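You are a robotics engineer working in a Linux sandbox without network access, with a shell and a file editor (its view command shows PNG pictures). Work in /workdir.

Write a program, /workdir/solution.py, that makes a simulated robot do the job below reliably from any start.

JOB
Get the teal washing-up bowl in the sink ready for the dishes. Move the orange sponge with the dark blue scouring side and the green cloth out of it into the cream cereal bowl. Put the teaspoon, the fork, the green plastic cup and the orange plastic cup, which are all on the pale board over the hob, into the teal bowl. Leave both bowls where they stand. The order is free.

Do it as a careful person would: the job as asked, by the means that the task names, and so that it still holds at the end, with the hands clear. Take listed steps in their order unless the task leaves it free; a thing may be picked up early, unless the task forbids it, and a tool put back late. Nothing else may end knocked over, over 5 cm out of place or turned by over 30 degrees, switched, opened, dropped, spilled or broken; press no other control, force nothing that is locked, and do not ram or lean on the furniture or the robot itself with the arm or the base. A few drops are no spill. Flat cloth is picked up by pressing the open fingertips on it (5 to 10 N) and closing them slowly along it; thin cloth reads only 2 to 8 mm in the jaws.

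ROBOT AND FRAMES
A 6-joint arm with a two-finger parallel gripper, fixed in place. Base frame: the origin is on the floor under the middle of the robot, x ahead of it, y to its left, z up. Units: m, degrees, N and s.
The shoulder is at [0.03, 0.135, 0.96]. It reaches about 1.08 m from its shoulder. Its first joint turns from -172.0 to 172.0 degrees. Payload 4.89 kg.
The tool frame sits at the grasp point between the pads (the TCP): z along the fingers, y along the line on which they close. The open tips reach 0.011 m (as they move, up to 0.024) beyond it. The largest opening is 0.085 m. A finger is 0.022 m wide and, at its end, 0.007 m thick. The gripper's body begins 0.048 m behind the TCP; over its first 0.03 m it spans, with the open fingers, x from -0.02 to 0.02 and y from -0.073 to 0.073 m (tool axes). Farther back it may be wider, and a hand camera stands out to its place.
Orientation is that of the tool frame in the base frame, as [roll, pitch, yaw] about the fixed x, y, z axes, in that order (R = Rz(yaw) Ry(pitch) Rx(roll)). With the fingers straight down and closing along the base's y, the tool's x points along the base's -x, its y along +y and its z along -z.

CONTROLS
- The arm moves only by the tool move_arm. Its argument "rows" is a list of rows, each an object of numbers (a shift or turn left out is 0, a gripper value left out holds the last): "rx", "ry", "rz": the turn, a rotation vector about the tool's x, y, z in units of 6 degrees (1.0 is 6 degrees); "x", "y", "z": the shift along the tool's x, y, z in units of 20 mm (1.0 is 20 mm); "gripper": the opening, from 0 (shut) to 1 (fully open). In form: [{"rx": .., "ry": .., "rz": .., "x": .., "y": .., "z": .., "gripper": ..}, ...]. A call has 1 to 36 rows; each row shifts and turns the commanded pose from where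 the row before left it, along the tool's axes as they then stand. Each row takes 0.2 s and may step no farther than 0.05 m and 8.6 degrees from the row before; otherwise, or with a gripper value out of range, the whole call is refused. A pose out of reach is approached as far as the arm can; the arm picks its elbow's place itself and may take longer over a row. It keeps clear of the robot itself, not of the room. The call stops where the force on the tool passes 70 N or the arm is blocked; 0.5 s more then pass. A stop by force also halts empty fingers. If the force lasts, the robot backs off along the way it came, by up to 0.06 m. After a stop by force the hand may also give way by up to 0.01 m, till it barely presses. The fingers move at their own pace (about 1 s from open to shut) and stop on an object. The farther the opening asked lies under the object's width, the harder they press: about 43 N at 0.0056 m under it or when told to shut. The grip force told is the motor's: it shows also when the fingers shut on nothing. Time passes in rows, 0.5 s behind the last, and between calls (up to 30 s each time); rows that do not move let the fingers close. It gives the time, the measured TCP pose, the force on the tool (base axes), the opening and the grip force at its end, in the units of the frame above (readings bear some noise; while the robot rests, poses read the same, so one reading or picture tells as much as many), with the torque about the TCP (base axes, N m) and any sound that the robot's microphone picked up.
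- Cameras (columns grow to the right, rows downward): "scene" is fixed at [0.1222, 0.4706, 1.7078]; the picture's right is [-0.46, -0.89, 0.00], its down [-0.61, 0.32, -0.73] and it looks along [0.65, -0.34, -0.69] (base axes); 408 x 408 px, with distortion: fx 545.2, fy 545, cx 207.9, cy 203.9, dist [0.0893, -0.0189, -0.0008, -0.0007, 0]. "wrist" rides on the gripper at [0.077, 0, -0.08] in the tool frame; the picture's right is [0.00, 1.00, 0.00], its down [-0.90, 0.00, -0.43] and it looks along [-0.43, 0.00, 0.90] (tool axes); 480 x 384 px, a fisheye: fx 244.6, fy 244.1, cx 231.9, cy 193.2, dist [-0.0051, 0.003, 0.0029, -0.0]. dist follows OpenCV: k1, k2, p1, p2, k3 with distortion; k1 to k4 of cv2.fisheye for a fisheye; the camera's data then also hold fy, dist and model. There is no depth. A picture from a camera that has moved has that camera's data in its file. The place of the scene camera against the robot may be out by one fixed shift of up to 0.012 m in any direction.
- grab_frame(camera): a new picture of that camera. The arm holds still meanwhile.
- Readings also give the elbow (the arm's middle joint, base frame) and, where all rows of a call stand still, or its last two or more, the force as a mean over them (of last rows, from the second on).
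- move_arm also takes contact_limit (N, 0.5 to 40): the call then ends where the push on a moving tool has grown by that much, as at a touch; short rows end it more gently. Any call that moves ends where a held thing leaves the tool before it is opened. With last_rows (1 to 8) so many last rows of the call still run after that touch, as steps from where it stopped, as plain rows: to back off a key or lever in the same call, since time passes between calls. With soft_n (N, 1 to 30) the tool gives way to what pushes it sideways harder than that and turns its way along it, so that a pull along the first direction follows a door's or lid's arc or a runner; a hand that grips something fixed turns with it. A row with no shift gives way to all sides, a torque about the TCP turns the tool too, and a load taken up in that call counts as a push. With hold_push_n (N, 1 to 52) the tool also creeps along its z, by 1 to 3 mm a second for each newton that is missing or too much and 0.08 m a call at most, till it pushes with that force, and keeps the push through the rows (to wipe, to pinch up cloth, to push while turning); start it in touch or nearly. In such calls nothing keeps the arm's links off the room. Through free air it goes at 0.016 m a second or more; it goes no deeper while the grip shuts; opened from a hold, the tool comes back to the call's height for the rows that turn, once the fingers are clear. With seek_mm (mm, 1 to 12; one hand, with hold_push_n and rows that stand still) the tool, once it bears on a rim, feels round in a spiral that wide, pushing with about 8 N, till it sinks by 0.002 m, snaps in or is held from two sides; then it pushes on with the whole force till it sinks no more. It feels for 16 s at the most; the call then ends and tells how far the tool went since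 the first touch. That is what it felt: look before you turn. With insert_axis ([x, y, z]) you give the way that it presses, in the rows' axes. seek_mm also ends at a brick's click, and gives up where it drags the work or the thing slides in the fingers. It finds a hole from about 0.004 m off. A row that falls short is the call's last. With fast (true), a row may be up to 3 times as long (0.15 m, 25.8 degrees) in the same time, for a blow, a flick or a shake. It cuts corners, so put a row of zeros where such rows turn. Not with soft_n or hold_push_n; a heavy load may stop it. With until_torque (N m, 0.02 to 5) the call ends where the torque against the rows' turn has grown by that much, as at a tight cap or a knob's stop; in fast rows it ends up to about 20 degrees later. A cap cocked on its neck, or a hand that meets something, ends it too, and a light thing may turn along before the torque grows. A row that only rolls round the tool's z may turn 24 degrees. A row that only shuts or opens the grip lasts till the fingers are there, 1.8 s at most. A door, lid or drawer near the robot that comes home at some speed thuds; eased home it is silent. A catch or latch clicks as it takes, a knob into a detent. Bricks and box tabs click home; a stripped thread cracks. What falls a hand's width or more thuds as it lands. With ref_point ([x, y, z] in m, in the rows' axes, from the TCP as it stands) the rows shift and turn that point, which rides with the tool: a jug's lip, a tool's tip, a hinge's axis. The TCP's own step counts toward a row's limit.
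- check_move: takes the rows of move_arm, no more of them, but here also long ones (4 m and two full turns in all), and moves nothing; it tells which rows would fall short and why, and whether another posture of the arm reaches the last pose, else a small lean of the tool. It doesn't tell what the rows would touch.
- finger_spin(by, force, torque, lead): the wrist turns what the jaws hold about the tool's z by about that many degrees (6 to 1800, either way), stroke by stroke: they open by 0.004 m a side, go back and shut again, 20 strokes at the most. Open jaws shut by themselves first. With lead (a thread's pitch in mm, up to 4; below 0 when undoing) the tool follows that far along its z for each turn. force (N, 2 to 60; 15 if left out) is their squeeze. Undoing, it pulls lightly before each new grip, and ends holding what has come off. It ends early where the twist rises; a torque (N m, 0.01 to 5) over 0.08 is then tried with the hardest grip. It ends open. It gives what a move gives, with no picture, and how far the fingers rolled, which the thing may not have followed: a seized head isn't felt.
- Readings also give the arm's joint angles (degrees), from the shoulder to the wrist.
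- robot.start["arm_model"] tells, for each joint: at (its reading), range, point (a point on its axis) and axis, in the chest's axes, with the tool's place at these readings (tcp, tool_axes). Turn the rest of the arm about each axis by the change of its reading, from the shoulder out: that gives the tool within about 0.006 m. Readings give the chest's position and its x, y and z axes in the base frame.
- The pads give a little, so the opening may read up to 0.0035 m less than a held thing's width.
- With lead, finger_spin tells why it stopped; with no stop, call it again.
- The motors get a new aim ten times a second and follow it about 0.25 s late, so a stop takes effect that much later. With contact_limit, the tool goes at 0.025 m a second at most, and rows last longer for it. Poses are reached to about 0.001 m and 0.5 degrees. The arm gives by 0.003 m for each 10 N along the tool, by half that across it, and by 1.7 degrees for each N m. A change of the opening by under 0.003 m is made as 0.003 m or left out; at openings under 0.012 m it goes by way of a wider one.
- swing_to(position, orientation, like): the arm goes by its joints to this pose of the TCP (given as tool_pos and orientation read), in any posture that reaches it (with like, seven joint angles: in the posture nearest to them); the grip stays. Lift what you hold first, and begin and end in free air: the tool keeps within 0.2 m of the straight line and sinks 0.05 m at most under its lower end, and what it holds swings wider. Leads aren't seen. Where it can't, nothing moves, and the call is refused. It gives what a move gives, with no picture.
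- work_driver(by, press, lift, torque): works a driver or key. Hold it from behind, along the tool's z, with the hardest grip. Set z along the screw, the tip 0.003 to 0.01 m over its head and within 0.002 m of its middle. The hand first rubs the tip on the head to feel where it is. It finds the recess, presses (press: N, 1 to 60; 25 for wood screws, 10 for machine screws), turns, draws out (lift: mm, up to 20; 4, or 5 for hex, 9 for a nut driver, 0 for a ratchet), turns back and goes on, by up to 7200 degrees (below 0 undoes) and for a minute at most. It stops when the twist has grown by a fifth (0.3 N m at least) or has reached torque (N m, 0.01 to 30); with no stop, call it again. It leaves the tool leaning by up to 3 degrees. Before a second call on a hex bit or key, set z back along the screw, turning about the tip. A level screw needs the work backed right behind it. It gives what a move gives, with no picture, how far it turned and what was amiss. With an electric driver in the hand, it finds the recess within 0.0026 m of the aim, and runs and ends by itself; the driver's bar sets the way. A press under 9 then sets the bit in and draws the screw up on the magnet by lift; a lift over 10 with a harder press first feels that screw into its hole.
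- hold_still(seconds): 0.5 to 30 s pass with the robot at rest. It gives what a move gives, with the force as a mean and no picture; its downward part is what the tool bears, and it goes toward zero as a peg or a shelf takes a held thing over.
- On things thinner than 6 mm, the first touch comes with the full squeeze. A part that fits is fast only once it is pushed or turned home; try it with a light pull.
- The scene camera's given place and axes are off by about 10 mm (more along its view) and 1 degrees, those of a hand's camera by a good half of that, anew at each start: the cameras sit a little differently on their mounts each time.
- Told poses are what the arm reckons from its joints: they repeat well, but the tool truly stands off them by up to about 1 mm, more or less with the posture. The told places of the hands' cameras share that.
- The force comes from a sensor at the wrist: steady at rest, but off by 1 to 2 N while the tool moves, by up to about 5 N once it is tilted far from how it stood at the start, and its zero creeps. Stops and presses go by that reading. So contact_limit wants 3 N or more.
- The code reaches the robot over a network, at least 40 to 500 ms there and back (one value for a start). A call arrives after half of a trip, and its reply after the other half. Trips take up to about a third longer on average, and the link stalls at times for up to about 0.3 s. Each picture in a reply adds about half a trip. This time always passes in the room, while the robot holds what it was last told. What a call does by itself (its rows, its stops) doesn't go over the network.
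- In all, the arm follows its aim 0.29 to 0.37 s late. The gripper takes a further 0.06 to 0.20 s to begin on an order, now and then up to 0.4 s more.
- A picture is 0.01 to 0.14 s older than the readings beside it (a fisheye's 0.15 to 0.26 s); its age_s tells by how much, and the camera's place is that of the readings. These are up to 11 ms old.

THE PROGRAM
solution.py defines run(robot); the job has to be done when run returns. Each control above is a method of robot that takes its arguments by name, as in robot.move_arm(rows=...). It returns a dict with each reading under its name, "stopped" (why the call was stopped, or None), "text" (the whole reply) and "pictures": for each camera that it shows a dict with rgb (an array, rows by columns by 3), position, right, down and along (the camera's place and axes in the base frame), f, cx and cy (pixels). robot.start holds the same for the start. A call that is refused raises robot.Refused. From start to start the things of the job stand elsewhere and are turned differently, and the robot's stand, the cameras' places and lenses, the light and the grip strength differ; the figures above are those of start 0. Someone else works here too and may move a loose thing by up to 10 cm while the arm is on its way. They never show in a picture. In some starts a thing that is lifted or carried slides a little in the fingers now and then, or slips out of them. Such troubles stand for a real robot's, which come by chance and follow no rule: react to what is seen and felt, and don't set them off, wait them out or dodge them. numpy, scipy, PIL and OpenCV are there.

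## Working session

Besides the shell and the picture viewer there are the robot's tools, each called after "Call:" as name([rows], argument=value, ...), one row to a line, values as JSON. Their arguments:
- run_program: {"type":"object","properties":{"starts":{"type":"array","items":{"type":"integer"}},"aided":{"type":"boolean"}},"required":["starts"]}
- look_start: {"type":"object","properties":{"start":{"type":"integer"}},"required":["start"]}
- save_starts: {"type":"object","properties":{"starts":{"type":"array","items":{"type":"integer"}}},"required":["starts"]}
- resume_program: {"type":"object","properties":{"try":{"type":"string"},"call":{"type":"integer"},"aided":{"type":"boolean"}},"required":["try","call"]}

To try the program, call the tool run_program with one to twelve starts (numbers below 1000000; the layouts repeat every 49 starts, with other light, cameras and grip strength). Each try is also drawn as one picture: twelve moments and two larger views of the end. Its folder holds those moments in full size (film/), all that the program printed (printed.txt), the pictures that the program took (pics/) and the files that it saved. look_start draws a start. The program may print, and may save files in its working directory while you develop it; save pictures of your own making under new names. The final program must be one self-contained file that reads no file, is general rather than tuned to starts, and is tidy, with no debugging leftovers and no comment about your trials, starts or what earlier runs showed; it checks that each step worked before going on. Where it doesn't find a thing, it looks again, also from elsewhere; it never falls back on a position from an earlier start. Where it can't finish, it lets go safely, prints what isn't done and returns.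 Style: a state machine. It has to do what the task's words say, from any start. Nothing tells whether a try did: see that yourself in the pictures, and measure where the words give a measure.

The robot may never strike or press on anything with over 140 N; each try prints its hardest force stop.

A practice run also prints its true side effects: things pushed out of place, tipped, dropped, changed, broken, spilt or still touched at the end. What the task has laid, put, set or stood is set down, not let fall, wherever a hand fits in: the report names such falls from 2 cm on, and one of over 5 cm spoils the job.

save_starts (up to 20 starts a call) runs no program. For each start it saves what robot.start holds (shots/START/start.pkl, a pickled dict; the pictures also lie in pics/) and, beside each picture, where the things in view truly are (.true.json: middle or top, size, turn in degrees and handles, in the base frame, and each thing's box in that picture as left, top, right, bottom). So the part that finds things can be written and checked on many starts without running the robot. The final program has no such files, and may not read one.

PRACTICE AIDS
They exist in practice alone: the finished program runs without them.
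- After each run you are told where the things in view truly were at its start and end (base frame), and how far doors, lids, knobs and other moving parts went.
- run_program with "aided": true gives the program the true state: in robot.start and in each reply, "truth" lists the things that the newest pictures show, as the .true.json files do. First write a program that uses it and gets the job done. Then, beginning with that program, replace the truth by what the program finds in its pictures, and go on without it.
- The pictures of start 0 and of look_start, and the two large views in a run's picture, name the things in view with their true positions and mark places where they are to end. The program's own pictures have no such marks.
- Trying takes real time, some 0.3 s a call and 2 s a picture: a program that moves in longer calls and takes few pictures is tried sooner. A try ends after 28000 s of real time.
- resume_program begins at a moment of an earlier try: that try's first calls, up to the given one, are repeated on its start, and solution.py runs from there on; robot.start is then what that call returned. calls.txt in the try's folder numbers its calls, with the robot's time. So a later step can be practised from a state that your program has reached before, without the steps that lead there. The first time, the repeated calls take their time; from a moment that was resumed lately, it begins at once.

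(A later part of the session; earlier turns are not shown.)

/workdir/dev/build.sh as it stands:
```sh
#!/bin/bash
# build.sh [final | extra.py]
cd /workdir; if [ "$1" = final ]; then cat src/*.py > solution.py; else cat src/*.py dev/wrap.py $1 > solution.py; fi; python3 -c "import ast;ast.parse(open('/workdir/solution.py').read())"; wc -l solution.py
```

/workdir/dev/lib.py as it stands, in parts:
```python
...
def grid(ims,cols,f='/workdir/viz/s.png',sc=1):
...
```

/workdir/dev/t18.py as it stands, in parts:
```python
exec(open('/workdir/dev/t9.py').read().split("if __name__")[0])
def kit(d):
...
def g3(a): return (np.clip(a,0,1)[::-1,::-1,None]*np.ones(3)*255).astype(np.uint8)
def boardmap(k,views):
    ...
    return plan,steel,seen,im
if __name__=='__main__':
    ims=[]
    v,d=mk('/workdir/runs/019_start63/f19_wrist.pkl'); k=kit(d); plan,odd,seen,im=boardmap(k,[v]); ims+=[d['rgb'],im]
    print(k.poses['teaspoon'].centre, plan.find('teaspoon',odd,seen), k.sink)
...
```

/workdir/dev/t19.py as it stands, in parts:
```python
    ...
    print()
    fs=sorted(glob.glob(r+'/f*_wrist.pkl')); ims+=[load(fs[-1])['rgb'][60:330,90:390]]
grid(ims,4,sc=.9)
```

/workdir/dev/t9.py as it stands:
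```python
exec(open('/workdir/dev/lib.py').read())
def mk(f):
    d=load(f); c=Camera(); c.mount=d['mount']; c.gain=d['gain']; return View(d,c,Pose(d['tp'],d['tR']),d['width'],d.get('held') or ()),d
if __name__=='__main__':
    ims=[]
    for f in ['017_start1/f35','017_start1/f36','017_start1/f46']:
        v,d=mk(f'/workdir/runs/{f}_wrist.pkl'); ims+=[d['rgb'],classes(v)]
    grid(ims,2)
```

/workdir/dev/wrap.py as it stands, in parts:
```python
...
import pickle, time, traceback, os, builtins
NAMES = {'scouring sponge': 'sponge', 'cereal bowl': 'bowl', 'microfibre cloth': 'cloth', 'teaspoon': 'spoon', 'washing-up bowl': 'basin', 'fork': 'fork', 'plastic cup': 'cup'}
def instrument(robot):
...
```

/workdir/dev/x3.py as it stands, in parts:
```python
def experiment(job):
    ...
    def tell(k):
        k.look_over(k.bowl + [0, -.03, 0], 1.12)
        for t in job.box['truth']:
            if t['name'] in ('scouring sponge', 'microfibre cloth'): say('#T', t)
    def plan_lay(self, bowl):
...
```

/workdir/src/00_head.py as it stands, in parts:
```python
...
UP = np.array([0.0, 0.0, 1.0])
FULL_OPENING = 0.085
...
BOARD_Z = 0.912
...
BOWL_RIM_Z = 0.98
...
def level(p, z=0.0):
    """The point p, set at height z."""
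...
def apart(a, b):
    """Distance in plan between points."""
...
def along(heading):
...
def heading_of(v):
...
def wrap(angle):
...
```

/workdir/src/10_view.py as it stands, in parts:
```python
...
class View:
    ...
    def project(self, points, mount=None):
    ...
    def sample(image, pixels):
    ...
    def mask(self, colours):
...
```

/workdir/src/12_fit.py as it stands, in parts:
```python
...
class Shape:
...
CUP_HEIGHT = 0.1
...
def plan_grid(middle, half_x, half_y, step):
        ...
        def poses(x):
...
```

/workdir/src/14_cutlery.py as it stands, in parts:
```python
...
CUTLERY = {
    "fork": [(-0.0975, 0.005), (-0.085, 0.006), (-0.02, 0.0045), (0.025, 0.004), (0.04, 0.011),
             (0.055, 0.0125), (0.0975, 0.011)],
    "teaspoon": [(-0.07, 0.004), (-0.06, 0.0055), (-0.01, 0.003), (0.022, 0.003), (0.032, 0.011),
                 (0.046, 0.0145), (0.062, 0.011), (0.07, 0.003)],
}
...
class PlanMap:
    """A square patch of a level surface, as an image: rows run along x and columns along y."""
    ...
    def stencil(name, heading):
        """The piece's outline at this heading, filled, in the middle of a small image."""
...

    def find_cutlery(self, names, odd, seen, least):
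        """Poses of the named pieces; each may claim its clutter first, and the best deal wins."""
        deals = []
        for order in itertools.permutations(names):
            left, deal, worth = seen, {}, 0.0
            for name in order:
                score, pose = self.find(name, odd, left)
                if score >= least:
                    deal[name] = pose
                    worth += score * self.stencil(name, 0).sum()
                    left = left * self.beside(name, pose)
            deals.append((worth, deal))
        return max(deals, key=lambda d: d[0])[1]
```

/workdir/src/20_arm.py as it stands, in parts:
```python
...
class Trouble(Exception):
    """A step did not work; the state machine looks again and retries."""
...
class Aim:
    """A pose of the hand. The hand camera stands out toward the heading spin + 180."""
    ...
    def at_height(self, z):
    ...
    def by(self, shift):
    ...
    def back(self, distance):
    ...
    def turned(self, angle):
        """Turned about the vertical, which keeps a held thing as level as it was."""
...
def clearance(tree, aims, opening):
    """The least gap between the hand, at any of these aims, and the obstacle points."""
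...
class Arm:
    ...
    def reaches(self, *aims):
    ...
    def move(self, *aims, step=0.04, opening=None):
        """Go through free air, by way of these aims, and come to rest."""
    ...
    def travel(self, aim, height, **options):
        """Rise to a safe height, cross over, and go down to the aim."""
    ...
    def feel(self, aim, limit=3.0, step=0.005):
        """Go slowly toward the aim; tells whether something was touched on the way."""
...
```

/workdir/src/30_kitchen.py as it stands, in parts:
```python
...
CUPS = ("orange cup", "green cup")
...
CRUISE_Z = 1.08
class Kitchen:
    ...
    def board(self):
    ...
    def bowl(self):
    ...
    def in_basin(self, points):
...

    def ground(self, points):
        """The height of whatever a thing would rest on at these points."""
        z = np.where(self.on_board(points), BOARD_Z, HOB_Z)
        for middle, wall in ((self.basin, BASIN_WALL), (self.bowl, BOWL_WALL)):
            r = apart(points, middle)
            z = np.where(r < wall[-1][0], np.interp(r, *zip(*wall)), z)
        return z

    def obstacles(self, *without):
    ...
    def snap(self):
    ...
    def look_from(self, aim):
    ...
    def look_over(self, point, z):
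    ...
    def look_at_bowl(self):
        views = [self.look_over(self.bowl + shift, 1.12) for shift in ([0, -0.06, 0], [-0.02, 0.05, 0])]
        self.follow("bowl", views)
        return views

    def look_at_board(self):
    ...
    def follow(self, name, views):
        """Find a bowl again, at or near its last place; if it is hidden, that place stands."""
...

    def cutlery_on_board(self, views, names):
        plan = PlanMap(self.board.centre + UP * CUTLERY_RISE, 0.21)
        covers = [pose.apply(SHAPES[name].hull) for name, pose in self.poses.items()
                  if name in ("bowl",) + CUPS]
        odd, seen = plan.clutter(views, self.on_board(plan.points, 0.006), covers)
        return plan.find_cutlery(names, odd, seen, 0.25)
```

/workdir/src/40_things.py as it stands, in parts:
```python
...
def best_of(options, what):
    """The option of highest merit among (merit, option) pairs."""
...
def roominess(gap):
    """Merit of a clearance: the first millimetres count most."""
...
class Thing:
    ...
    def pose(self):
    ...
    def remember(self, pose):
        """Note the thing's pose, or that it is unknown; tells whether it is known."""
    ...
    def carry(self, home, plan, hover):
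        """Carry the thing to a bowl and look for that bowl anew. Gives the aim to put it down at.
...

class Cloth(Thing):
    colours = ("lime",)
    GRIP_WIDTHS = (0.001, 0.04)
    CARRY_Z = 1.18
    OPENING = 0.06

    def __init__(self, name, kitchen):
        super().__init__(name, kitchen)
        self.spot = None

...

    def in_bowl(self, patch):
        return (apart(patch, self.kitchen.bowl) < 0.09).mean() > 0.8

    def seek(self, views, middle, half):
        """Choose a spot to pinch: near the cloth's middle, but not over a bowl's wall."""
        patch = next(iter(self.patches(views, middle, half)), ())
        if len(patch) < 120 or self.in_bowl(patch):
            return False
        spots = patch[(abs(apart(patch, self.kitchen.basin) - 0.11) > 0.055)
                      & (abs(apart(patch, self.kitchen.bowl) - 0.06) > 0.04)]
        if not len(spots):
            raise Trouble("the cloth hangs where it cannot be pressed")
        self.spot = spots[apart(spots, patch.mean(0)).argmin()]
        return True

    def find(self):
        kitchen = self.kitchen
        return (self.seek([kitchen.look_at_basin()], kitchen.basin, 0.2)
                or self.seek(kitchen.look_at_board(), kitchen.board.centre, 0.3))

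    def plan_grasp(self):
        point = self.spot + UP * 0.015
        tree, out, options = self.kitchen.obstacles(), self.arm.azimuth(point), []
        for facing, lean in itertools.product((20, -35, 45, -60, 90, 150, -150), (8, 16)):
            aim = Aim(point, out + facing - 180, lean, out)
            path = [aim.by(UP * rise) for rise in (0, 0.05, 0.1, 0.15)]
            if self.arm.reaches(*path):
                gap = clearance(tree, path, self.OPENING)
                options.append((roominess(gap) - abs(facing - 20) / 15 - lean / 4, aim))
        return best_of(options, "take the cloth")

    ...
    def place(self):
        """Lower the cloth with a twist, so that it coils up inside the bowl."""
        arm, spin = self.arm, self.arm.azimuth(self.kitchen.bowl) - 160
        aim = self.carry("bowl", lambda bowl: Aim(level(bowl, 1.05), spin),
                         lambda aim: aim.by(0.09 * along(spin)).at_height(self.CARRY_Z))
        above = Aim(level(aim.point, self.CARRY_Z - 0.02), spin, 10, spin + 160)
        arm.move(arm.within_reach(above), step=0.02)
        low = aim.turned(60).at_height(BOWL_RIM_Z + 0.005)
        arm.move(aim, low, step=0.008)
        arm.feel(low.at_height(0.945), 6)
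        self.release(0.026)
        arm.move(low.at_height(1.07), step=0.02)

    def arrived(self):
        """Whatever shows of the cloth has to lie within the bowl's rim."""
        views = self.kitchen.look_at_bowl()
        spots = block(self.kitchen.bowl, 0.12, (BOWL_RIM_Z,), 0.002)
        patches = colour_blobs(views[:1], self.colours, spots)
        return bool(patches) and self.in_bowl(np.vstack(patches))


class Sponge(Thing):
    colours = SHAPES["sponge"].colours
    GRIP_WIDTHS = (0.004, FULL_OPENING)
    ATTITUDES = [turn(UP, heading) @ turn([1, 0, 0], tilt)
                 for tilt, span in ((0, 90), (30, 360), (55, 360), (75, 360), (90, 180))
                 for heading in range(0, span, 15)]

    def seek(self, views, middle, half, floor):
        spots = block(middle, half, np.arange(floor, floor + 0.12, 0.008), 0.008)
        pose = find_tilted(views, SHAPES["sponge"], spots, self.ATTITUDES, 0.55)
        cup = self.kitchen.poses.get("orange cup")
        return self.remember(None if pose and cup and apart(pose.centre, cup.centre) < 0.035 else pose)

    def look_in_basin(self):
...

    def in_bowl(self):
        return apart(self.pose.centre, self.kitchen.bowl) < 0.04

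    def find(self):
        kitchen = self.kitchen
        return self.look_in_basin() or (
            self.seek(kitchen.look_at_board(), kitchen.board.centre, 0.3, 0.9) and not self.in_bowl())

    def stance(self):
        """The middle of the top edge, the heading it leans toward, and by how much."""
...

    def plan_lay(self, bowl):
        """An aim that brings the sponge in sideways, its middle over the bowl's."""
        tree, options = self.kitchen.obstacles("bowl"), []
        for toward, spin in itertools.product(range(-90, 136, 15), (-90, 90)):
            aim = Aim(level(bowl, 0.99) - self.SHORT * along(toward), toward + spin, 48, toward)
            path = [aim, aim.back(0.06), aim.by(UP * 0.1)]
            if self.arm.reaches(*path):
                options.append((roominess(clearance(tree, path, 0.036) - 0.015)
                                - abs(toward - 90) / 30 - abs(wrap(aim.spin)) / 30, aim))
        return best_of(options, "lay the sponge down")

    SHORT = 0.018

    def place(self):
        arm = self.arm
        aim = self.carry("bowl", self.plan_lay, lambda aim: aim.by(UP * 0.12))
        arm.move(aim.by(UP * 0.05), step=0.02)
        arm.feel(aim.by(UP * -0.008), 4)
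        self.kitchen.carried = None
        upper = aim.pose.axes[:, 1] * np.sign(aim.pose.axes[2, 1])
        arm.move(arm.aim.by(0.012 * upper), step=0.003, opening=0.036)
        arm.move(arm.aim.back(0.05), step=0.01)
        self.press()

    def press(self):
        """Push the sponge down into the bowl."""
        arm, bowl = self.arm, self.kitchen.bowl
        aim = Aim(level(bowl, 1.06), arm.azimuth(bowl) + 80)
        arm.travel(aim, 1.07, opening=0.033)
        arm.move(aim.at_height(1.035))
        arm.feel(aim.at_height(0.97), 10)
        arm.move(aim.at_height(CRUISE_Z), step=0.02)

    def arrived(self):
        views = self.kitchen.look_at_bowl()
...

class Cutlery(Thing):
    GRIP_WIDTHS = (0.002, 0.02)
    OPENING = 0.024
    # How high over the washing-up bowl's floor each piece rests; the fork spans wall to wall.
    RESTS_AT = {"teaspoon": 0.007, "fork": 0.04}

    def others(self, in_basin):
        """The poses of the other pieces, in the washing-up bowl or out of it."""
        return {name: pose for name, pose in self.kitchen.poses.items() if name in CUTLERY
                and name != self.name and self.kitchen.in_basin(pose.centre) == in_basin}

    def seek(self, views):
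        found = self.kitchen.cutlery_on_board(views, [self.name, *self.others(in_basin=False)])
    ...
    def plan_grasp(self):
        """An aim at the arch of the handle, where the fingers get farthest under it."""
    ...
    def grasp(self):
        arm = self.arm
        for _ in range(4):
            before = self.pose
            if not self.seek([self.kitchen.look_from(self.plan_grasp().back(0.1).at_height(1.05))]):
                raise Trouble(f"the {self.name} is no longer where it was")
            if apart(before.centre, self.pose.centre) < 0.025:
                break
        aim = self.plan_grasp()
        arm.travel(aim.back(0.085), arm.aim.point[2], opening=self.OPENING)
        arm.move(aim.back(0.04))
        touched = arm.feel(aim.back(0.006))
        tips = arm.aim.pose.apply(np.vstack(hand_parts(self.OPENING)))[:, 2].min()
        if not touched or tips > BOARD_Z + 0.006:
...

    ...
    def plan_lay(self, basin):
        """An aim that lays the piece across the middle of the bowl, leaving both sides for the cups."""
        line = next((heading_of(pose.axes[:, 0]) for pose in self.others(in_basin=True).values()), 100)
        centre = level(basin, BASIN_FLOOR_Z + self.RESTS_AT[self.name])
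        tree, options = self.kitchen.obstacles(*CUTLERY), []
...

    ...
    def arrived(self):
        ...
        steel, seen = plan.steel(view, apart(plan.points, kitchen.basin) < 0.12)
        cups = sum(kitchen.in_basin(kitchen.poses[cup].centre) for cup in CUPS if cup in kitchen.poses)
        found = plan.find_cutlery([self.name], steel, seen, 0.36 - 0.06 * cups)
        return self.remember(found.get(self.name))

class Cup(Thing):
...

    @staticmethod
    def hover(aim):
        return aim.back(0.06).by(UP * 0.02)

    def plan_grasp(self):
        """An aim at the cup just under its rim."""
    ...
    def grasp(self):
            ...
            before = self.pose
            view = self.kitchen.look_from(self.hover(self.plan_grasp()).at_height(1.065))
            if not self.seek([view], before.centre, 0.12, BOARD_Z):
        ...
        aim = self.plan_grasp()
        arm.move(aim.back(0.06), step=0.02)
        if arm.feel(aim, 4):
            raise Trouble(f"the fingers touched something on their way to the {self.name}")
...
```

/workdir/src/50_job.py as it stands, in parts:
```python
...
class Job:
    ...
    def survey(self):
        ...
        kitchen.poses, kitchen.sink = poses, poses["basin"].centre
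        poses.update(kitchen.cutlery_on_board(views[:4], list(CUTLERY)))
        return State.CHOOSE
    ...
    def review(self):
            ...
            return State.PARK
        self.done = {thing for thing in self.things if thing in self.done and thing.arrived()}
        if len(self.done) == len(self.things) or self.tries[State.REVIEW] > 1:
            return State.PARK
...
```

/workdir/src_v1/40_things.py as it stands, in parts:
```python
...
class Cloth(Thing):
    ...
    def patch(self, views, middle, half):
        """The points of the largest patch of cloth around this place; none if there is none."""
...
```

View /workdir/viz/s.png

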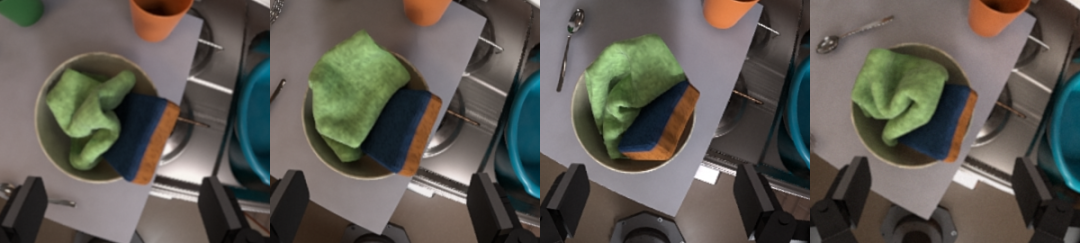

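```bash
cd /workdir && cp -r src src_v2 && python3 - <<'EOF'
p='src/40_things.py'; s=open(p).read()
def rep(a,b,n=1):
    global s
    assert s.count(a)==n,(a,s.count(a)); s=s.replace(a,b)
rep('''class Cloth(Thing):
    colours''','''class Soft(Thing):
    """The cloth and the sponge share the cereal bowl: the cloth to the left, the sponge beside it."""

    LEFT = 90

    def areas_at_bowl(self):
        """The area of the thing's colour that shows within the bowl's rim, and just around it."""
        view = self.kitchen.look_at_bowl()
        spots = plan_grid(level(self.kitchen.bowl, BOWL_RIM_Z), 0.12, 0.12, 0.002)
        areas = view.sample(view.mask(self.colours), view.project(spots)) * 0.002 ** 2
        inside = apart(spots, self.kitchen.bowl) < 0.088
        return areas[inside].sum(), areas[~inside].sum()


class Cloth(Soft):
    colours''')
rep('class Sponge(Thing):','class Sponge(Soft):')
rep('''        low = aim.turned(60).at_height(BOWL_RIM_Z + 0.005)
        arm.move(aim, low, step=0.008)
        arm.feel(low.at_height(0.945), 6)
''','''        low = aim.turned(60).by(0.016 * along(self.LEFT)).at_height(BOWL_RIM_Z + 0.005)
        arm.move(aim.by(0.01 * along(self.LEFT)), low, step=0.008)
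        arm.feel(low.at_height(0.94), 6)
''')
a=s.index('''    def arrived(self):
        """Whatever shows of the cloth'''); b=s.index('class Sponge(Soft)')
s=s[:a]+'''    def arrived(self):
        inside, around = self.areas_at_bowl()
        return inside > 0.0005 and around < inside / 3


'''+s[b:]
rep('''    def in_bowl(self, patch):
        return (apart(patch, self.kitchen.bowl) < 0.09).mean() > 0.8

''','')
rep("if len(patch) < 120 or self.in_bowl(patch):","if len(patch) < 120 or apart(patch.mean(0), self.kitchen.bowl) < 0.05:")
rep('''    def in_bowl(self):
        return apart(self.pose.centre, self.kitchen.bowl) < 0.04

''','')
rep('''        return self.look_in_basin() or (
            self.seek(kitchen.look_at_board(), kitchen.board.centre, 0.3, 0.9) and not self.in_bowl())
''','''        return self.look_in_basin() or (
            self.seek(kitchen.look_at_board(), kitchen.board.centre, 0.3, 0.9)
            and apart(self.pose.centre, kitchen.bowl) > 0.055)
''')
a=s.index('''    def plan_lay(self, bowl):'''); b=s.index('class Cutlery(Thing)')
s=s[:a]+'''    def plan_lay(self, bowl):
        """An aim that slants the sponge in along the bowl's wall, beside the cloth."""
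        tree, options = self.kitchen.obstacles("bowl"), []
        for off, spin in itertools.product(range(-90, 91, 15), (-90, 90)):
            toward = self.LEFT + off
            aim = Aim(level(bowl, 1.0) - 0.042 * along(toward), toward + spin, 15, toward)
            path = [aim.back(-0.018), aim.back(0.05), aim.by(UP * 0.11)]
            if self.arm.reaches(*path):
                gap = clearance(tree, path, self.LET_GO_OPENING)
                options.append((roominess(gap - 0.01) - abs(off) / 10 - abs(wrap(aim.spin)) / 30, aim))
        return best_of(options, "lay the sponge down")

    def place(self):
        arm = self.arm
        aim = self.carry("bowl", self.plan_lay, lambda aim: aim.by(UP * 0.11))
        arm.move(aim.back(0.05), step=0.02)
        arm.feel(aim.back(-0.018), 6)
        self.kitchen.carried = None
        arm.move(arm.aim.by(0.008 * along(aim.toward)), step=0.003, opening=self.LET_GO_OPENING)
        arm.move(arm.aim.back(0.05), step=0.01)
        self.press(Aim(level(self.kitchen.bowl, 1.06) - 0.02 * along(aim.toward), aim.toward))

    def press(self, aim):
        """Push the sponge home into the bowl."""
        self.arm.travel(aim, 1.07, opening=0.033)
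        self.arm.move(aim.at_height(1.035))
        self.arm.feel(aim.at_height(0.96), 8)
        self.arm.move(aim.at_height(CRUISE_Z), step=0.02)

    def arrived(self):
        return self.areas_at_bowl()[0] > 0.002


'''+s[b:]
rep('''    GRIP_WIDTHS = (0.004, FULL_OPENING)
''','''    GRIP_WIDTHS = (0.004, FULL_OPENING)
    LET_GO_OPENING = 0.036
''')
# cutlery
a=s.index('''    def others(self, in_basin):'''); b=s.index('''    def plan_grasp(self):
        """An aim at the arch''')
s=s[:a]+'''    def find(self):
        if self.name not in self.kitchen.poses:
            self.kitchen.poses.update(self.kitchen.cutlery_on_board(self.kitchen.look_at_board()))
        return self.name in self.kitchen.poses

    def sight(self, view, least):
        """Find the piece again in a near view; tells how far it lies from where it was."""
        before = self.pose
        if not self.remember(self.kitchen.cutlery_on_board([view], least).get(self.name)):
            raise Trouble(f"the {self.name} is no longer where it was")
        return apart(before.centre, self.pose.centre)

'''+s[b:]
rep('''            before = self.pose
            if not self.seek([self.kitchen.look_from(self.plan_grasp().back(0.1).at_height(1.05))]):
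                raise Trouble(f"the {self.name} is no longer where it was")
            if apart(before.centre, self.pose.centre) < 0.025:
                break
''','''            view = self.kitchen.look_from(self.plan_grasp().back(0.1).at_height(1.05))
            if self.sight(view, 0.25) < 0.025:
                break
''')
rep('''        arm.move(aim.back(0.04))
        touched''','''        arm.move(aim.back(0.04))
        self.kitchen.snap()
        touched''')
rep('''        line = next((heading_of(pose.axes[:, 0]) for pose in self.others(in_basin=True).values()), 100)
''','''        laid = [self.kitchen.poses[name] for name in CUTLERY if self.kitchen.put_away(name)]
        line = heading_of(laid[0].axes[:, 0]) if laid else 100
''')
rep('''        cups = sum(kitchen.in_basin(kitchen.poses[cup].centre) for cup in CUPS if cup in kitchen.poses)
        found = plan.find_cutlery([self.name], steel, seen, 0.36 - 0.06 * cups)
''','''        found = plan.find_cutlery({self.name: None}, steel, seen,
                                  0.36 - 0.06 * sum(map(kitchen.put_away, CUPS)))
''')
# cups
rep('''    @staticmethod
    def hover(aim):
        return aim.back(0.06).by(UP * 0.02)
''','''    @staticmethod
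    def hover(aim):
        """Back along the fingers, till their tips are just over the rims of standing cups."""
        return aim.back(0.055).at_height(BOARD_Z + CUP_HEIGHT + 0.03)
''')
rep("self.hover(self.plan_grasp()).at_height(1.065))","self.hover(self.plan_grasp()))")
rep("        arm.move(aim.back(0.06), step=0.02)\n        if arm.feel","        arm.move(self.hover(aim), aim.back(0.05), step=0.02)\n        if arm.feel")
open(p,'w').write(s)

p='src/30_kitchen.py'; s=open(p).read()
rep('''    def ground(self''','''    def put_away(self, name):
        return name in self.poses and self.in_basin(self.poses[name].centre)

    def ground(self''')
rep('''        views = [self.look_over(self.bowl + shift, 1.12) for shift in ([0, -0.06, 0], [-0.02, 0.05, 0])]
        self.follow("bowl", views)
        return views
''','''        view = self.look_over(self.bowl + [0, -0.02, 0], 1.12)
        self.follow("bowl", [view])
        return view
''')
rep('''    def cutlery_on_board(self, views, names):
''','''    def cutlery_on_board(self, views, least=0.25):
''')
rep('''        return plan.find_cutlery(names, odd, seen, 0.25)
''','''        pieces = {name: self.poses.get(name) for name in CUTLERY if not self.put_away(name)}
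        return plan.find_cutlery(pieces, odd, seen, least)
''')
open(p,'w').write(s)

p='src/50_job.py'; s=open(p).read()
rep("kitchen.cutlery_on_board(views[:4], list(CUTLERY))","kitchen.cutlery_on_board(views[:4])")
open(p,'w').write(s)

p='src/14_cutlery.py'; s=open(p).read()
rep('''    def find_cutlery(self, names, odd, seen, least):
        """Poses of the named pieces; each may claim its clutter first, and the best deal wins."""
        deals = []
        for order in itertools.permutations(names):''','''    def find_cutlery(self, pieces, odd, seen, least):
        """Poses of the pieces, which are given with their last poses or None.

        Each may claim its clutter first. The best deal wins, and one that stayed counts for more.
        """
        deals = []
        for order in itertools.permutations(pieces):''')
rep('''                    worth += score * self.stencil(name, 0).sum()
''','''                    stayed = pieces[name] is not None and apart(pieces[name].centre, pose.centre) < 0.015
                    worth += score * self.stencil(name, 0).sum() * (1.6 if stayed else 1)
''')
open(p,'w').write(s)
EOF
cat > dev/t20.py <<'EOF'
exec(open('/workdir/dev/t18.py').read().split("if __name__")[0])
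def steel2(self, view, surface):
    pixels = view.project(self.points)
    cups = cv2.morphologyEx(view.mask(("green", "lime", "orange")), cv2.MORPH_OPEN, np.ones((9, 9)))
    seen = view.sample(view.clear * (1 - cv2.dilate(cups, np.ones((7, 7)))), pixels) > 0.99
    rgb = view.sample(view.rgb, pixels)
    redness = rgb[..., 0] / (rgb[..., 1] + 0.02)
    green = rgb[...,1]
    dark = 1 - (green+.01) / (cv2.morphologyEx(green, cv2.MORPH_CLOSE, np.ones((13, 13)))+.01)
    return np.clip(np.maximum((redness - 0.3) / 0.3, (dark-.1)/.15), 0, 1), (seen & surface).astype(np.float32)
if __name__=='__main__':
  ims=[]
  for r in sorted(glob.glob('/workdir/runs/019_start*')):
    out=[]
    for f in sorted(glob.glob(r+'/f*_wrist.pkl')):
        v,d=mk(f)
        if d['held'] or 'basin' not in d['poses'] or d['width']<.08: continue
        k=kit(d)
        if apart(d['tp'],k.basin)>.1 or abs(d['tp'][2]-1.08)>.005: continue
        T={t['name']:t for t in d['truth']}
        ins=tuple(sorted(t['name'][:5] for t in d['truth'] if t['name'] in('fork','teaspoon','plastic cup','microfibre cloth','scouring sponge') and apart(np.array(t['centre']),k.basin)<.1))
        if 'micro' in ins or ins in [o[0] for o in out]: continue
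        row=[]
        for fn in (PlanMap.steel,steel2):
          for name,z in (('teaspoon',.781),('fork',.814)):
            plan = PlanMap(level(k.basin, z), 0.125); st,seen=fn(plan,v,apart(plan.points, k.basin) < 0.12)
            row.append(round(float(plan.find(name,st,seen)[0]),2))
        if r.endswith(('63','71')): im=g3(st*seen); im[seen[::-1,::-1]==0]=(60,0,60); ims.append(im)
        out.append((ins,row))
    print(r[-7:],*[''.join(i[0] for i in o[0])+str(o[1]) for o in out])
  grid(ims,4,sc=1.3)
EOF
python3 dev/t20.py
```

```text
Traceback (most recent call last):
  File "/workdir/dev/t20.py", line 1, in <module>
    exec(open('/workdir/dev/t18.py').read().split("if __name__")[0])
    ~~~~^^^^^^^^^^^^^^^^^^^^^^^^^^^^^^^^^^^^^^^^^^^^^^^^^^^^^^^^^^^^
  File "<string>", line 1
    exec(open('/workdir/dev/t9.py').read().split("
                                                 ^
SyntaxError: unterminated string literal (detected at line 1)
```

View /workdir/viz/s.png

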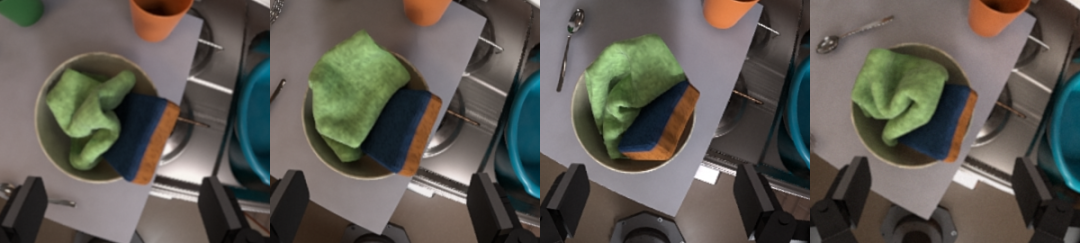

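```bash
cd /workdir && python3 - <<'EOF'
a=open('dev/t9.py').read().split("if __name__")[0]
b=open('dev/t18.py').read().split('\n',1)[1].split("if __name__")[0]
open('dev/lib2.py','w').write(a+b)
s=open('dev/t20.py').read().split('\n',1)[1]
open('dev/t20.py','w').write("exec(open('/workdir/dev/lib2.py').read())\n"+s)
EOF
python3 dev/t20.py
```

```text
tart104 t[0.48, 0.19, 0.59, 0.29] ft[0.65, 0.56, 0.6, 0.59] fpt[0.64, 0.52, 0.57, 0.55] fppt[0.45, 0.38, 0.46, 0.47]
start50 t[0.6, 0.24, 0.71, 0.38] ft[0.65, 0.57, 0.59, 0.59] fpt[0.66, 0.52, 0.57, 0.56] fppt[0.48, 0.43, 0.55, 0.54]
start59 t[0.65, 0.3, 0.67, 0.38] ft[0.64, 0.7, 0.61, 0.62] fpt[0.6, 0.64, 0.57, 0.59] fppt[0.48, 0.53, 0.54, 0.53]
start63 f[0.58, 0.35, 0.58, 0.48] ft[0.62, 0.36, 0.53, 0.47] fpt[0.53, 0.28, 0.49, 0.41] fppt[0.38, 0.31, 0.42, 0.33]
start66 t[0.6, 0.25, 0.7, 0.33] ft[0.61, 0.55, 0.59, 0.58] fpt[0.58, 0.54, 0.56, 0.57] fppt[0.45, 0.37, 0.53, 0.49]
start71 t[0.64, 0.26, 0.71, 0.37] ft[0.65, 0.56, 0.59, 0.58] fpt[0.61, 0.53, 0.56, 0.57] fppt[0.47, 0.38, 0.43, 0.41]
start81 t[0.51, 0.23, 0.65, 0.36] ft[0.6, 0.58, 0.56, 0.57] fpt[0.6, 0.55, 0.54, 0.55] fppt[0.56, 0.52, 0.55, 0.54]
start89 t[0.6, 0.26, 0.65, 0.32] ft[0.61, 0.63, 0.59, 0.63] fpt[0.61, 0.61, 0.59, 0.62] fppt[0.48, 0.56, 0.52, 0.56]
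```

View /workdir/viz/s.png

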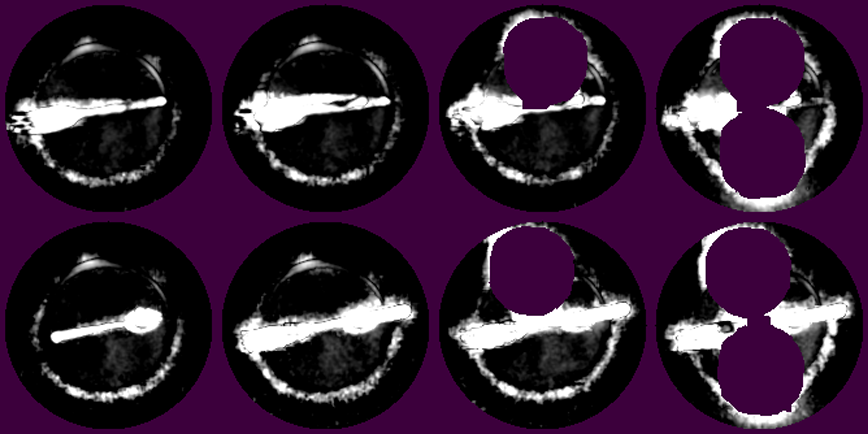

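```bash
cd /workdir && python3 - <<'EOF'
def rep(a,b,n=1):
    global s
    assert s.count(a)==n,(a,s.count(a)); s=s.replace(a,b)
p='src/40_things.py'; s=open(p).read()
rep("0.36 - 0.06 * sum","0.32 - 0.05 * sum")
open(p,'w').write(s)
p='src/50_job.py'; s=open(p).read()
rep('''        self.done = {thing for thing in self.things if thing in self.done and thing.arrived()}
''','''        for name in CUTLERY:
            self.kitchen.poses.pop(name, None)
        left = self.kitchen.cutlery_on_board(self.kitchen.look_at_board())
        self.done = {thing for thing in self.things if thing.name not in left and thing.arrived()}
''')
open(p,'w').write(s)
EOF
cat > dev/t21.py <<'EOF'
exec(open('/workdir/dev/lib2.py').read())
for r,ns in (('019_start63',(77,78,79)),('019_start63',(49,50,51)),('019_start66',(40,41,42))):
    vs=[mk(f'/workdir/runs/{r}/f{n}_wrist.pkl') for n in ns]; k=kit(vs[-1][1]); plan,odd,seen,im=boardmap(k,[v for v,d in vs])
    print(r,[round(float(plan.find(n,odd,seen)[0]),2) for n in CUTLERY])
v,d=mk('/workdir/runs/019_start63/f19_wrist.pkl'); k=kit(d); print({n:p.centre for n,p in k.cutlery_on_board([v]).items()})
EOF
python3 dev/t21.py; dev/build.sh
```

```text
019_start63 [0.03, 0.03]
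019_start63 [0.04, 0.05]
019_start66 [0.03, 0.03]
{'teaspoon': array([0.96384198, 0.30091358, 0.919     ])}
1518 solution.py
```

Call:
run_program(starts=[63,89,21,23,24,25,26,32], aided=true)

```text
start 63: the program ran to its end; ended at 320 s after 150 calls; force stops 0; side effects: none; picture: runs/025_start63/film.png
truly, at the start (base frame, m): scouring sponge middle [0.945, -0.179, 0.819]; cereal bowl middle [0.799, 0.206, 0.946], turned -92.0 degrees; microfibre cloth middle [0.924, -0.088, 0.792], its own corners [[0.868, -0.024, 0.842], [0.839, -0.16, 0.805], [0.975, -0.096, 0.812], [0.997, -0.06, 0.824]], 41% lying open; teaspoon middle [0.965, 0.302, 0.919], turned 176.0 degrees; washing-up bowl middle [0.916, -0.111, 0.824], turned -87.0 degrees; fork middle [0.722, 0.353, 0.923], turned -156.0 degrees; plastic cup middle [0.99, 0.211, 0.962], turned -176.0 degrees; plastic cup middle [0.914, 0.449, 0.962], turned -104.0 degrees
truly, at the end (base frame, m): scouring sponge middle [0.8, 0.187, 0.963]; cereal bowl middle [0.801, 0.209, 0.946], turned -93.0 degrees; microfibre cloth middle [0.806, 0.236, 0.968], its own corners [[0.766, 0.224, 0.928], [0.777, 0.246, 0.942], [0.843, 0.24, 0.944], [0.79, 0.268, 0.952]], 16% lying open; teaspoon middle [0.914, -0.105, 0.781], turned 98.0 degrees; washing-up bowl middle [0.914, -0.106, 0.824], turned -88.0 degrees; fork middle [0.913, -0.097, 0.807], turned 100.0 degrees; plastic cup middle [0.866, -0.104, 0.824], turned 157.0 degrees; plastic cup middle [0.968, -0.108, 0.824], turned -130.0 degrees; hob cover board middle [0.837, 0.329, 0.906], turned -93.0 degrees
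truly, parts that move: flame guard turns from 0 (shut) to 94 (open) degrees: 94 at the start, 94 to 94 on the way, 94 at the end; front ring knob turns from 0 (shut) to 150 (open) degrees: 0 at the start, 0 to 0 on the way, 0 at the end; folding leaf turns from 0 (shut) to 165 (open) degrees: -0 at the start, -0 to -0 on the way, -0 at the end; sink plug's pull ring turns from 0 (shut) to 180 (open) degrees: -0 at the start, -0 to -0 on the way, -0 at the end; worktop lid turns from 0 (shut) to 97 (open) degrees: 97 at the start, 97 to 97 on the way, 97 at the end; tap spout turns from 0 (shut) to 90 (open) degrees: 0 at the start, 0 to 0 on the way, 0 at the end; hot tap turns from 0 (shut) to 120 (open) degrees: 0 at the start, 0 to 0 on the way, 0 at the end; cold tap turns from 0 (shut) to 120 (open) degrees: 0 at the start, 0 to 0 on the way, 0 at the end
The job is done.

start 89: the program ran to its end; ended at 332 s after 146 calls; force stops 0; side effects: none; picture: runs/025_start89/film.png
truly, at the start (base frame, m): scouring sponge middle [0.845, -0.179, 0.819]; cereal bowl middle [0.665, 0.223, 0.946], turned -103.0 degrees; microfibre cloth middle [0.824, -0.088, 0.792], its own corners [[0.768, -0.024, 0.842], [0.739, -0.16, 0.805], [0.875, -0.096, 0.812], [0.897, -0.06, 0.824]], 41% lying open; teaspoon middle [0.663, 0.359, 0.919], turned -3.0 degrees; washing-up bowl middle [0.816, -0.11, 0.824], turned -87.0 degrees; fork middle [0.691, 0.501, 0.923], turned 0.0 degrees; plastic cup middle [0.836, 0.24, 0.962], turned -151.0 degrees; plastic cup middle [0.842, 0.356, 0.962], turned 137.0 degrees; hob cover board middle [0.737, 0.329, 0.906], turned -93.0 degrees
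truly, at the end (base frame, m): scouring sponge middle [0.663, 0.22, 0.957]; cereal bowl middle [0.665, 0.234, 0.946], turned -105.0 degrees; microfibre cloth middle [0.679, 0.266, 0.98], its own corners [[0.659, 0.293, 0.951], [0.638, 0.274, 0.937], [0.689, 0.267, 0.934], [0.668, 0.297, 0.962]], 16% lying open; teaspoon middle [0.815, -0.108, 0.781], turned 100.0 degrees; washing-up bowl middle [0.815, -0.107, 0.824], turned -86.0 degrees; fork middle [0.816, -0.108, 0.817], turned -85.0 degrees; plastic cup middle [0.768, -0.104, 0.824], turned -180.0 degrees; plastic cup middle [0.864, -0.106, 0.824], turned 77.0 degrees
truly, parts that move: flame guard turns from 0 (shut) to 94 (open) degrees: 94 at the start, 94 to 94 on the way, 94 at the end; rear ring knob turns from 0 (shut) to 150 (open) degrees: 0 at the start, 0 to 0 on the way, 0 at the end; front ring knob turns from 0 (shut) to 150 (open) degrees: 0 at the start, 0 to 0 on the way, 0 at the end; large ring knob turns from 0 (shut) to 150 (open) degrees: 0 at the start, 0 to 0 on the way, 0 at the end; folding leaf turns from 0 (shut) to 165 (open) degrees: -0 at the start, -0 to -0 on the way, -0 at the end; sink plug's pull ring turns from 0 (shut) to 180 (open) degrees: -0 at the start, -0 to -0 on the way, -0 at the end; worktop lid turns from 0 (shut) to 97 (open) degrees: 97 at the start, 97 to 97 on the way, 97 at the end; tap spout turns from 0 (shut) to 90 (open) degrees: 0 at the start, 0 to 0 on the way, 0 at the end
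The job is done.

start 21: the program ran to its end; ended at 356 s after 161 calls; force stops 0; side effects: none; picture: runs/025_start21/film.png
truly, at the start (base frame, m): scouring sponge middle [0.845, -0.279, 0.819]; cereal bowl middle [0.71, 0.111, 0.946], turned 2.0 degrees; microfibre cloth middle [0.824, -0.188, 0.792], its own corners [[0.768, -0.124, 0.842], [0.739, -0.26, 0.805], [0.875, -0.196, 0.812], [0.897, -0.16, 0.824]], 41% lying open; teaspoon middle [0.726, 0.272, 0.919], turned 34.0 degrees; washing-up bowl middle [0.816, -0.21, 0.824], turned -87.0 degrees; fork middle [0.724, 0.359, 0.923], turned -177.0 degrees; plastic cup middle [0.858, 0.113, 0.962], turned -89.0 degrees; plastic cup middle [0.867, 0.261, 0.962], turned -159.0 degrees
truly, at the end (base frame, m): scouring sponge middle [0.709, 0.083, 0.97]; cereal bowl middle [0.709, 0.111, 0.946], turned 1.0 degrees; microfibre cloth middle [0.716, 0.14, 0.971], its own corners [[0.691, 0.151, 0.936], [0.714, 0.093, 0.923], [0.758, 0.142, 0.955], [0.682, 0.182, 1.009]], 20% lying open; teaspoon middle [0.817, -0.209, 0.781], turned -77.0 degrees; washing-up bowl middle [0.816, -0.211, 0.824], turned -87.0 degrees; fork middle [0.817, -0.209, 0.817], turned 104.0 degrees; plastic cup middle [0.77, -0.223, 0.824], turned -92.0 degrees; plastic cup middle [0.864, -0.197, 0.824], turned 167.0 degrees; hob cover board middle [0.737, 0.229, 0.906], turned -93.0 degrees
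truly, parts that move: flame guard turns from 0 (shut) to 94 (open) degrees: 94 at the start, 94 to 94 on the way, 94 at the end; front ring knob turns from 0 (shut) to 150 (open) degrees: 0 at the start, 0 to 0 on the way, 0 at the end; folding leaf turns from 0 (shut) to 165 (open) degrees: -0 at the start, -0 to -0 on the way, -0 at the end; tap spout turns from 0 (shut) to 90 (open) degrees: 0 at the start, 0 to 0 on the way, 0 at the end; sink plug's pull ring turns from 0 (shut) to 180 (open) degrees: -0 at the start, -0 to -0 on the way, -0 at the end; worktop lid turns from 0 (shut) to 97 (open) degrees: 97 at the start, 97 to 97 on the way, 97 at the end; hot tap turns from 0 (shut) to 120 (open) degrees: 0 at the start, 0 to 0 on the way, 0 at the end; cold tap turns from 0 (shut) to 120 (open) degrees: 0 at the start, 0 to 0 on the way, 0 at the end
GRASP: the teaspoon is not in the hand
The job is done.

start 23: the program ran to its end; ended at 348 s after 161 calls; force stops 0; side effects: none; picture: runs/025_start23/film.png
truly, at the start (base frame, m): scouring sponge middle [0.845, -0.279, 0.819]; cereal bowl middle [0.696, 0.111, 0.946], turned -75.0 degrees; microfibre cloth middle [0.824, -0.188, 0.792], its own corners [[0.768, -0.124, 0.842], [0.739, -0.26, 0.805], [0.875, -0.196, 0.812], [0.897, -0.16, 0.824]], 41% lying open; teaspoon middle [0.725, 0.282, 0.919], turned -151.0 degrees; washing-up bowl middle [0.816, -0.211, 0.824], turned -87.0 degrees; fork middle [0.69, 0.37, 0.923], turned 0.0 degrees; plastic cup middle [0.879, 0.125, 0.962], turned -30.0 degrees; plastic cup middle [0.893, 0.351, 0.962], turned 5.0 degrees
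truly, at the end (base frame, m): scouring sponge middle [0.696, 0.081, 0.969]; cereal bowl middle [0.696, 0.11, 0.946], turned -74.0 degrees; microfibre cloth middle [0.702, 0.137, 0.969], its own corners [[0.671, 0.156, 0.943], [0.678, 0.138, 0.924], [0.739, 0.099, 0.937], [0.707, 0.165, 0.946]], 15% lying open; teaspoon middle [0.814, -0.207, 0.781], turned 102.0 degrees; washing-up bowl middle [0.815, -0.206, 0.824], turned -87.0 degrees; fork middle [0.814, -0.205, 0.818], turned -80.0 degrees; plastic cup middle [0.766, -0.219, 0.824], turned -34.0 degrees; plastic cup middle [0.863, -0.205, 0.824], turned -33.0 degrees; hob cover board middle [0.737, 0.229, 0.906], turned -93.0 degrees
truly, parts that move: flame guard turns from 0 (shut) to 94 (open) degrees: 94 at the start, 94 to 94 on the way, 94 at the end; rear ring knob turns from 0 (shut) to 150 (open) degrees: 0 at the start, 0 to 0 on the way, 0 at the end; front ring knob turns from 0 (shut) to 150 (open) degrees: 0 at the start, 0 to 0 on the way, 0 at the end; large ring knob turns from 0 (shut) to 150 (open) degrees: 0 at the start, 0 to 0 on the way, 0 at the end; folding leaf turns from 0 (shut) to 165 (open) degrees: -0 at the start, -0 to -0 on the way, -0 at the end; sink plug's pull ring turns from 0 (shut) to 180 (open) degrees: -0 at the start, -0 to -0 on the way, -0 at the end; tap spout turns from 0 (shut) to 90 (open) degrees: 0 at the start, 0 to 0 on the way, 0 at the end; hot tap turns from 0 (shut) to 120 (open) degrees: 0 at the start, 0 to 0 on the way, 0 at the end
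GRASP: the teaspoon is not in the hand
The job is done.

start 24: the program ran to its end; ended at 350 s after 147 calls; force stops 0; side effects: none; picture: runs/025_start24/film.png
truly, at the start (base frame, m): scouring sponge middle [0.845, -0.179, 0.819]; cereal bowl middle [0.69, 0.23, 0.946], turned -90.0 degrees; microfibre cloth middle [0.824, -0.088, 0.792], its own corners [[0.768, -0.024, 0.842], [0.739, -0.16, 0.805], [0.875, -0.096, 0.812], [0.897, -0.06, 0.824]], 41% lying open; teaspoon middle [0.683, 0.406, 0.919], turned 145.0 degrees; washing-up bowl middle [0.816, -0.11, 0.824], turned -87.0 degrees; fork middle [0.582, 0.407, 0.923], turned 95.0 degrees; plastic cup middle [0.872, 0.22, 0.962], turned 93.0 degrees; plastic cup middle [0.869, 0.351, 0.962], turned 178.0 degrees
truly, at the end (base frame, m): scouring sponge middle [0.687, 0.206, 0.969]; cereal bowl middle [0.689, 0.232, 0.946], turned -89.0 degrees; microfibre cloth middle [0.698, 0.259, 0.968], its own corners [[0.667, 0.289, 0.957], [0.686, 0.218, 0.923], [0.708, 0.282, 0.942], [0.694, 0.292, 0.953]], 15% lying open; teaspoon middle [0.817, -0.116, 0.781], turned -79.0 degrees; washing-up bowl middle [0.817, -0.114, 0.824], turned -87.0 degrees; fork middle [0.815, -0.112, 0.816], turned 100.0 degrees; plastic cup middle [0.769, -0.115, 0.824], turned 69.0 degrees; plastic cup middle [0.866, -0.103, 0.824], turned 146.0 degrees
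truly, parts that move: flame guard turns from 0 (shut) to 94 (open) degrees: 94 at the start, 94 to 94 on the way, 94 at the end; rear ring knob turns from 0 (shut) to 150 (open) degrees: 0 at the start, 0 to 0 on the way, 0 at the end; front ring knob turns from 0 (shut) to 150 (open) degrees: 0 at the start, 0 to 0 on the way, 0 at the end; large ring knob turns from 0 (shut) to 150 (open) degrees: 0 at the start, 0 to 0 on the way, 0 at the end; folding leaf turns from 0 (shut) to 165 (open) degrees: -0 at the start, -0 to -0 on the way, -0 at the end; sink plug's pull ring turns from 0 (shut) to 180 (open) degrees: -0 at the start, -0 to -0 on the way, -0 at the end; worktop lid turns from 0 (shut) to 97 (open) degrees: 97 at the start, 97 to 97 on the way, 97 at the end; tap spout turns from 0 (shut) to 90 (open) degrees: 0 at the start, 0 to 0 on the way, 0 at the end
The job is done.

start 25: the program ran to its end; ended at 328 s after 161 calls; force stops 0; side effects: none; picture: runs/025_start25/film.png
truly, at the start (base frame, m): scouring sponge middle [0.895, -0.279, 0.819]; cereal bowl middle [0.744, 0.1, 0.946], turned -89.0 degrees; microfibre cloth middle [0.874, -0.188, 0.792], its own corners [[0.818, -0.124, 0.842], [0.789, -0.26, 0.805], [0.925, -0.196, 0.812], [0.947, -0.16, 0.824]], 41% lying open; teaspoon middle [0.712, 0.265, 0.919], turned -138.0 degrees; washing-up bowl middle [0.866, -0.21, 0.824], turned -87.0 degrees; fork middle [0.681, 0.376, 0.923], turned 14.0 degrees; plastic cup middle [0.892, 0.104, 0.962], turned -114.0 degrees; plastic cup middle [0.919, 0.275, 0.962], turned -58.0 degrees
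truly, at the end (base frame, m): scouring sponge middle [0.742, 0.074, 0.974]; cereal bowl middle [0.744, 0.1, 0.946], turned -91.0 degrees; microfibre cloth middle [0.742, 0.127, 0.967], its own corners [[0.718, 0.151, 0.958], [0.716, 0.115, 0.922], [0.783, 0.136, 0.944], [0.753, 0.159, 0.957]], 14% lying open; teaspoon middle [0.867, -0.215, 0.781], turned 97.0 degrees; washing-up bowl middle [0.866, -0.211, 0.824], turned -87.0 degrees; fork middle [0.866, -0.211, 0.818], turned -85.0 degrees; plastic cup middle [0.818, -0.211, 0.824], turned -136.0 degrees; plastic cup middle [0.915, -0.21, 0.824], turned -86.0 degrees
truly, parts that move: flame guard turns from 0 (shut) to 94 (open) degrees: 94 at the start, 94 to 94 on the way, 94 at the end; front ring knob turns from 0 (shut) to 150 (open) degrees: 0 at the start, 0 to 0 on the way, 0 at the end; rear ring knob turns from 0 (shut) to 150 (open) degrees: 0 at the start, 0 to 0 on the way, 0 at the end; folding leaf turns from 0 (shut) to 165 (open) degrees: -0 at the start, -0 to -0 on the way, -0 at the end; large ring knob turns from 0 (shut) to 150 (open) degrees: 0 at the start, 0 to 0 on the way, 0 at the end; tap spout turns from 0 (shut) to 90 (open) degrees: 0 at the start, 0 to 0 on the way, 0 at the end; sink plug's pull ring turns from 0 (shut) to 180 (open) degrees: -0 at the start, -0 to -0 on the way, -0 at the end; worktop lid turns from 0 (shut) to 97 (open) degrees: 97 at the start, 97 to 97 on the way, 97 at the end
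GRASP: the teaspoon is not in the hand
The job is done.

start 26: the program ran to its end; ended at 407 s after 163 calls; force stops 0; side effects: none; picture: runs/025_start26/film.png
truly, at the start (base frame, m): scouring sponge middle [0.845, -0.179, 0.819]; cereal bowl middle [0.69, 0.23, 0.946], turned -90.0 degrees; microfibre cloth middle [0.824, -0.088, 0.792], its own corners [[0.768, -0.024, 0.842], [0.739, -0.16, 0.805], [0.875, -0.096, 0.812], [0.897, -0.06, 0.824]], 41% lying open; teaspoon middle [0.69, 0.38, 0.919], turned 0.0 degrees; washing-up bowl middle [0.816, -0.111, 0.824], turned -87.0 degrees; fork middle [0.728, 0.47, 0.923], turned 157.0 degrees; plastic cup middle [0.867, 0.191, 0.962], turned -61.0 degrees; plastic cup middle [0.892, 0.377, 0.962], turned 155.0 degrees
truly, at the end (base frame, m): scouring sponge middle [0.692, 0.23, 0.955]; cereal bowl middle [0.688, 0.238, 0.946], turned -92.0 degrees; microfibre cloth middle [0.699, 0.277, 0.983], its own corners [[0.696, 0.301, 0.989], [0.659, 0.282, 0.948], [0.722, 0.295, 0.977], [0.714, 0.298, 0.976]], 19% lying open; teaspoon middle [0.815, -0.115, 0.781], turned 99.0 degrees; washing-up bowl middle [0.815, -0.113, 0.824], turned -87.0 degrees; fork middle [0.815, -0.115, 0.816], turned -85.0 degrees; plastic cup middle [0.768, -0.111, 0.824], turned -82.0 degrees; plastic cup middle [0.865, -0.11, 0.824], turned 122.0 degrees
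truly, parts that move: flame guard turns from 0 (shut) to 94 (open) degrees: 94 at the start, 94 to 94 on the way, 94 at the end; rear ring knob turns from 0 (shut) to 150 (open) degrees: 0 at the start, 0 to 0 on the way, 0 at the end; front ring knob turns from 0 (shut) to 150 (open) degrees: 0 at the start, 0 to 0 on the way, 0 at the end; large ring knob turns from 0 (shut) to 150 (open) degrees: 0 at the start, 0 to 0 on the way, 0 at the end; folding leaf turns from 0 (shut) to 165 (open) degrees: -0 at the start, -0 to -0 on the way, -0 at the end; sink plug's pull ring turns from 0 (shut) to 180 (open) degrees: -0 at the start, -0 to -0 on the way, -0 at the end; worktop lid turns from 0 (shut) to 97 (open) degrees: 97 at the start, 97 to 97 on the way, 97 at the end; tap spout turns from 0 (shut) to 90 (open) degrees: 0 at the start, 0 to 0 on the way, 0 at the end
GRASP: the fork is not in the hand
The job is done.

start 32: the program ran to its end; ended at 377 s after 150 calls; force stops 0; side effects: none; picture: runs/025_start32/film.png
truly, at the start (base frame, m): scouring sponge middle [0.845, -0.279, 0.819]; cereal bowl middle [0.69, 0.13, 0.946], turned -90.0 degrees; microfibre cloth middle [0.824, -0.188, 0.792], its own corners [[0.768, -0.124, 0.842], [0.739, -0.26, 0.805], [0.875, -0.196, 0.812], [0.897, -0.16, 0.824]], 41% lying open; teaspoon middle [0.635, 0.248, 0.919], turned -5.0 degrees; washing-up bowl middle [0.816, -0.211, 0.824], turned -87.0 degrees; fork middle [0.739, 0.378, 0.923], turned 6.0 degrees; plastic cup middle [0.877, 0.137, 0.962], turned -83.0 degrees; plastic cup middle [0.803, 0.295, 0.962], turned 23.0 degrees
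truly, at the end (base frame, m): scouring sponge middle [0.685, 0.114, 0.968]; cereal bowl middle [0.691, 0.137, 0.946], turned -92.0 degrees; microfibre cloth middle [0.702, 0.162, 0.969], its own corners [[0.665, 0.19, 0.956], [0.682, 0.13, 0.924], [0.74, 0.176, 0.964], [0.692, 0.198, 0.957]], 16% lying open; teaspoon middle [0.819, -0.219, 0.781], turned 101.0 degrees; washing-up bowl middle [0.817, -0.214, 0.824], turned -87.0 degrees; fork middle [0.816, -0.213, 0.817], turned 100.0 degrees; plastic cup middle [0.771, -0.228, 0.824], turned -89.0 degrees; plastic cup middle [0.865, -0.202, 0.824], turned -14.0 degrees; hob cover board middle [0.737, 0.229, 0.906], turned -93.0 degrees
truly, parts that move: flame guard turns from 0 (shut) to 94 (open) degrees: 94 at the start, 94 to 94 on the way, 94 at the end; folding leaf turns from 0 (shut) to 165 (open) degrees: -0 at the start, -0 to -0 on the way, -0 at the end; sink plug's pull ring turns from 0 (shut) to 180 (open) degrees: -0 at the start, -0 to -0 on the way, -0 at the end; worktop lid turns from 0 (shut) to 97 (open) degrees: 97 at the start, 97 to 97 on the way, 97 at the end; tap spout turns from 0 (shut) to 90 (open) degrees: 0 at the start, 0 to 0 on the way, 0 at the end; hot tap turns from 0 (shut) to 120 (open) degrees: 0 at the start, 0 to 0 on the way, 0 at the end; cold tap turns from 0 (shut) to 120 (open) degrees: 0 at the start, 0 to 0 on the way, 0 at the end; spout hinge turns from 0 (shut) to 88 (open) degrees: 0 at the start, 0 to 0 on the way, 0 at the end
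The job is done.
```

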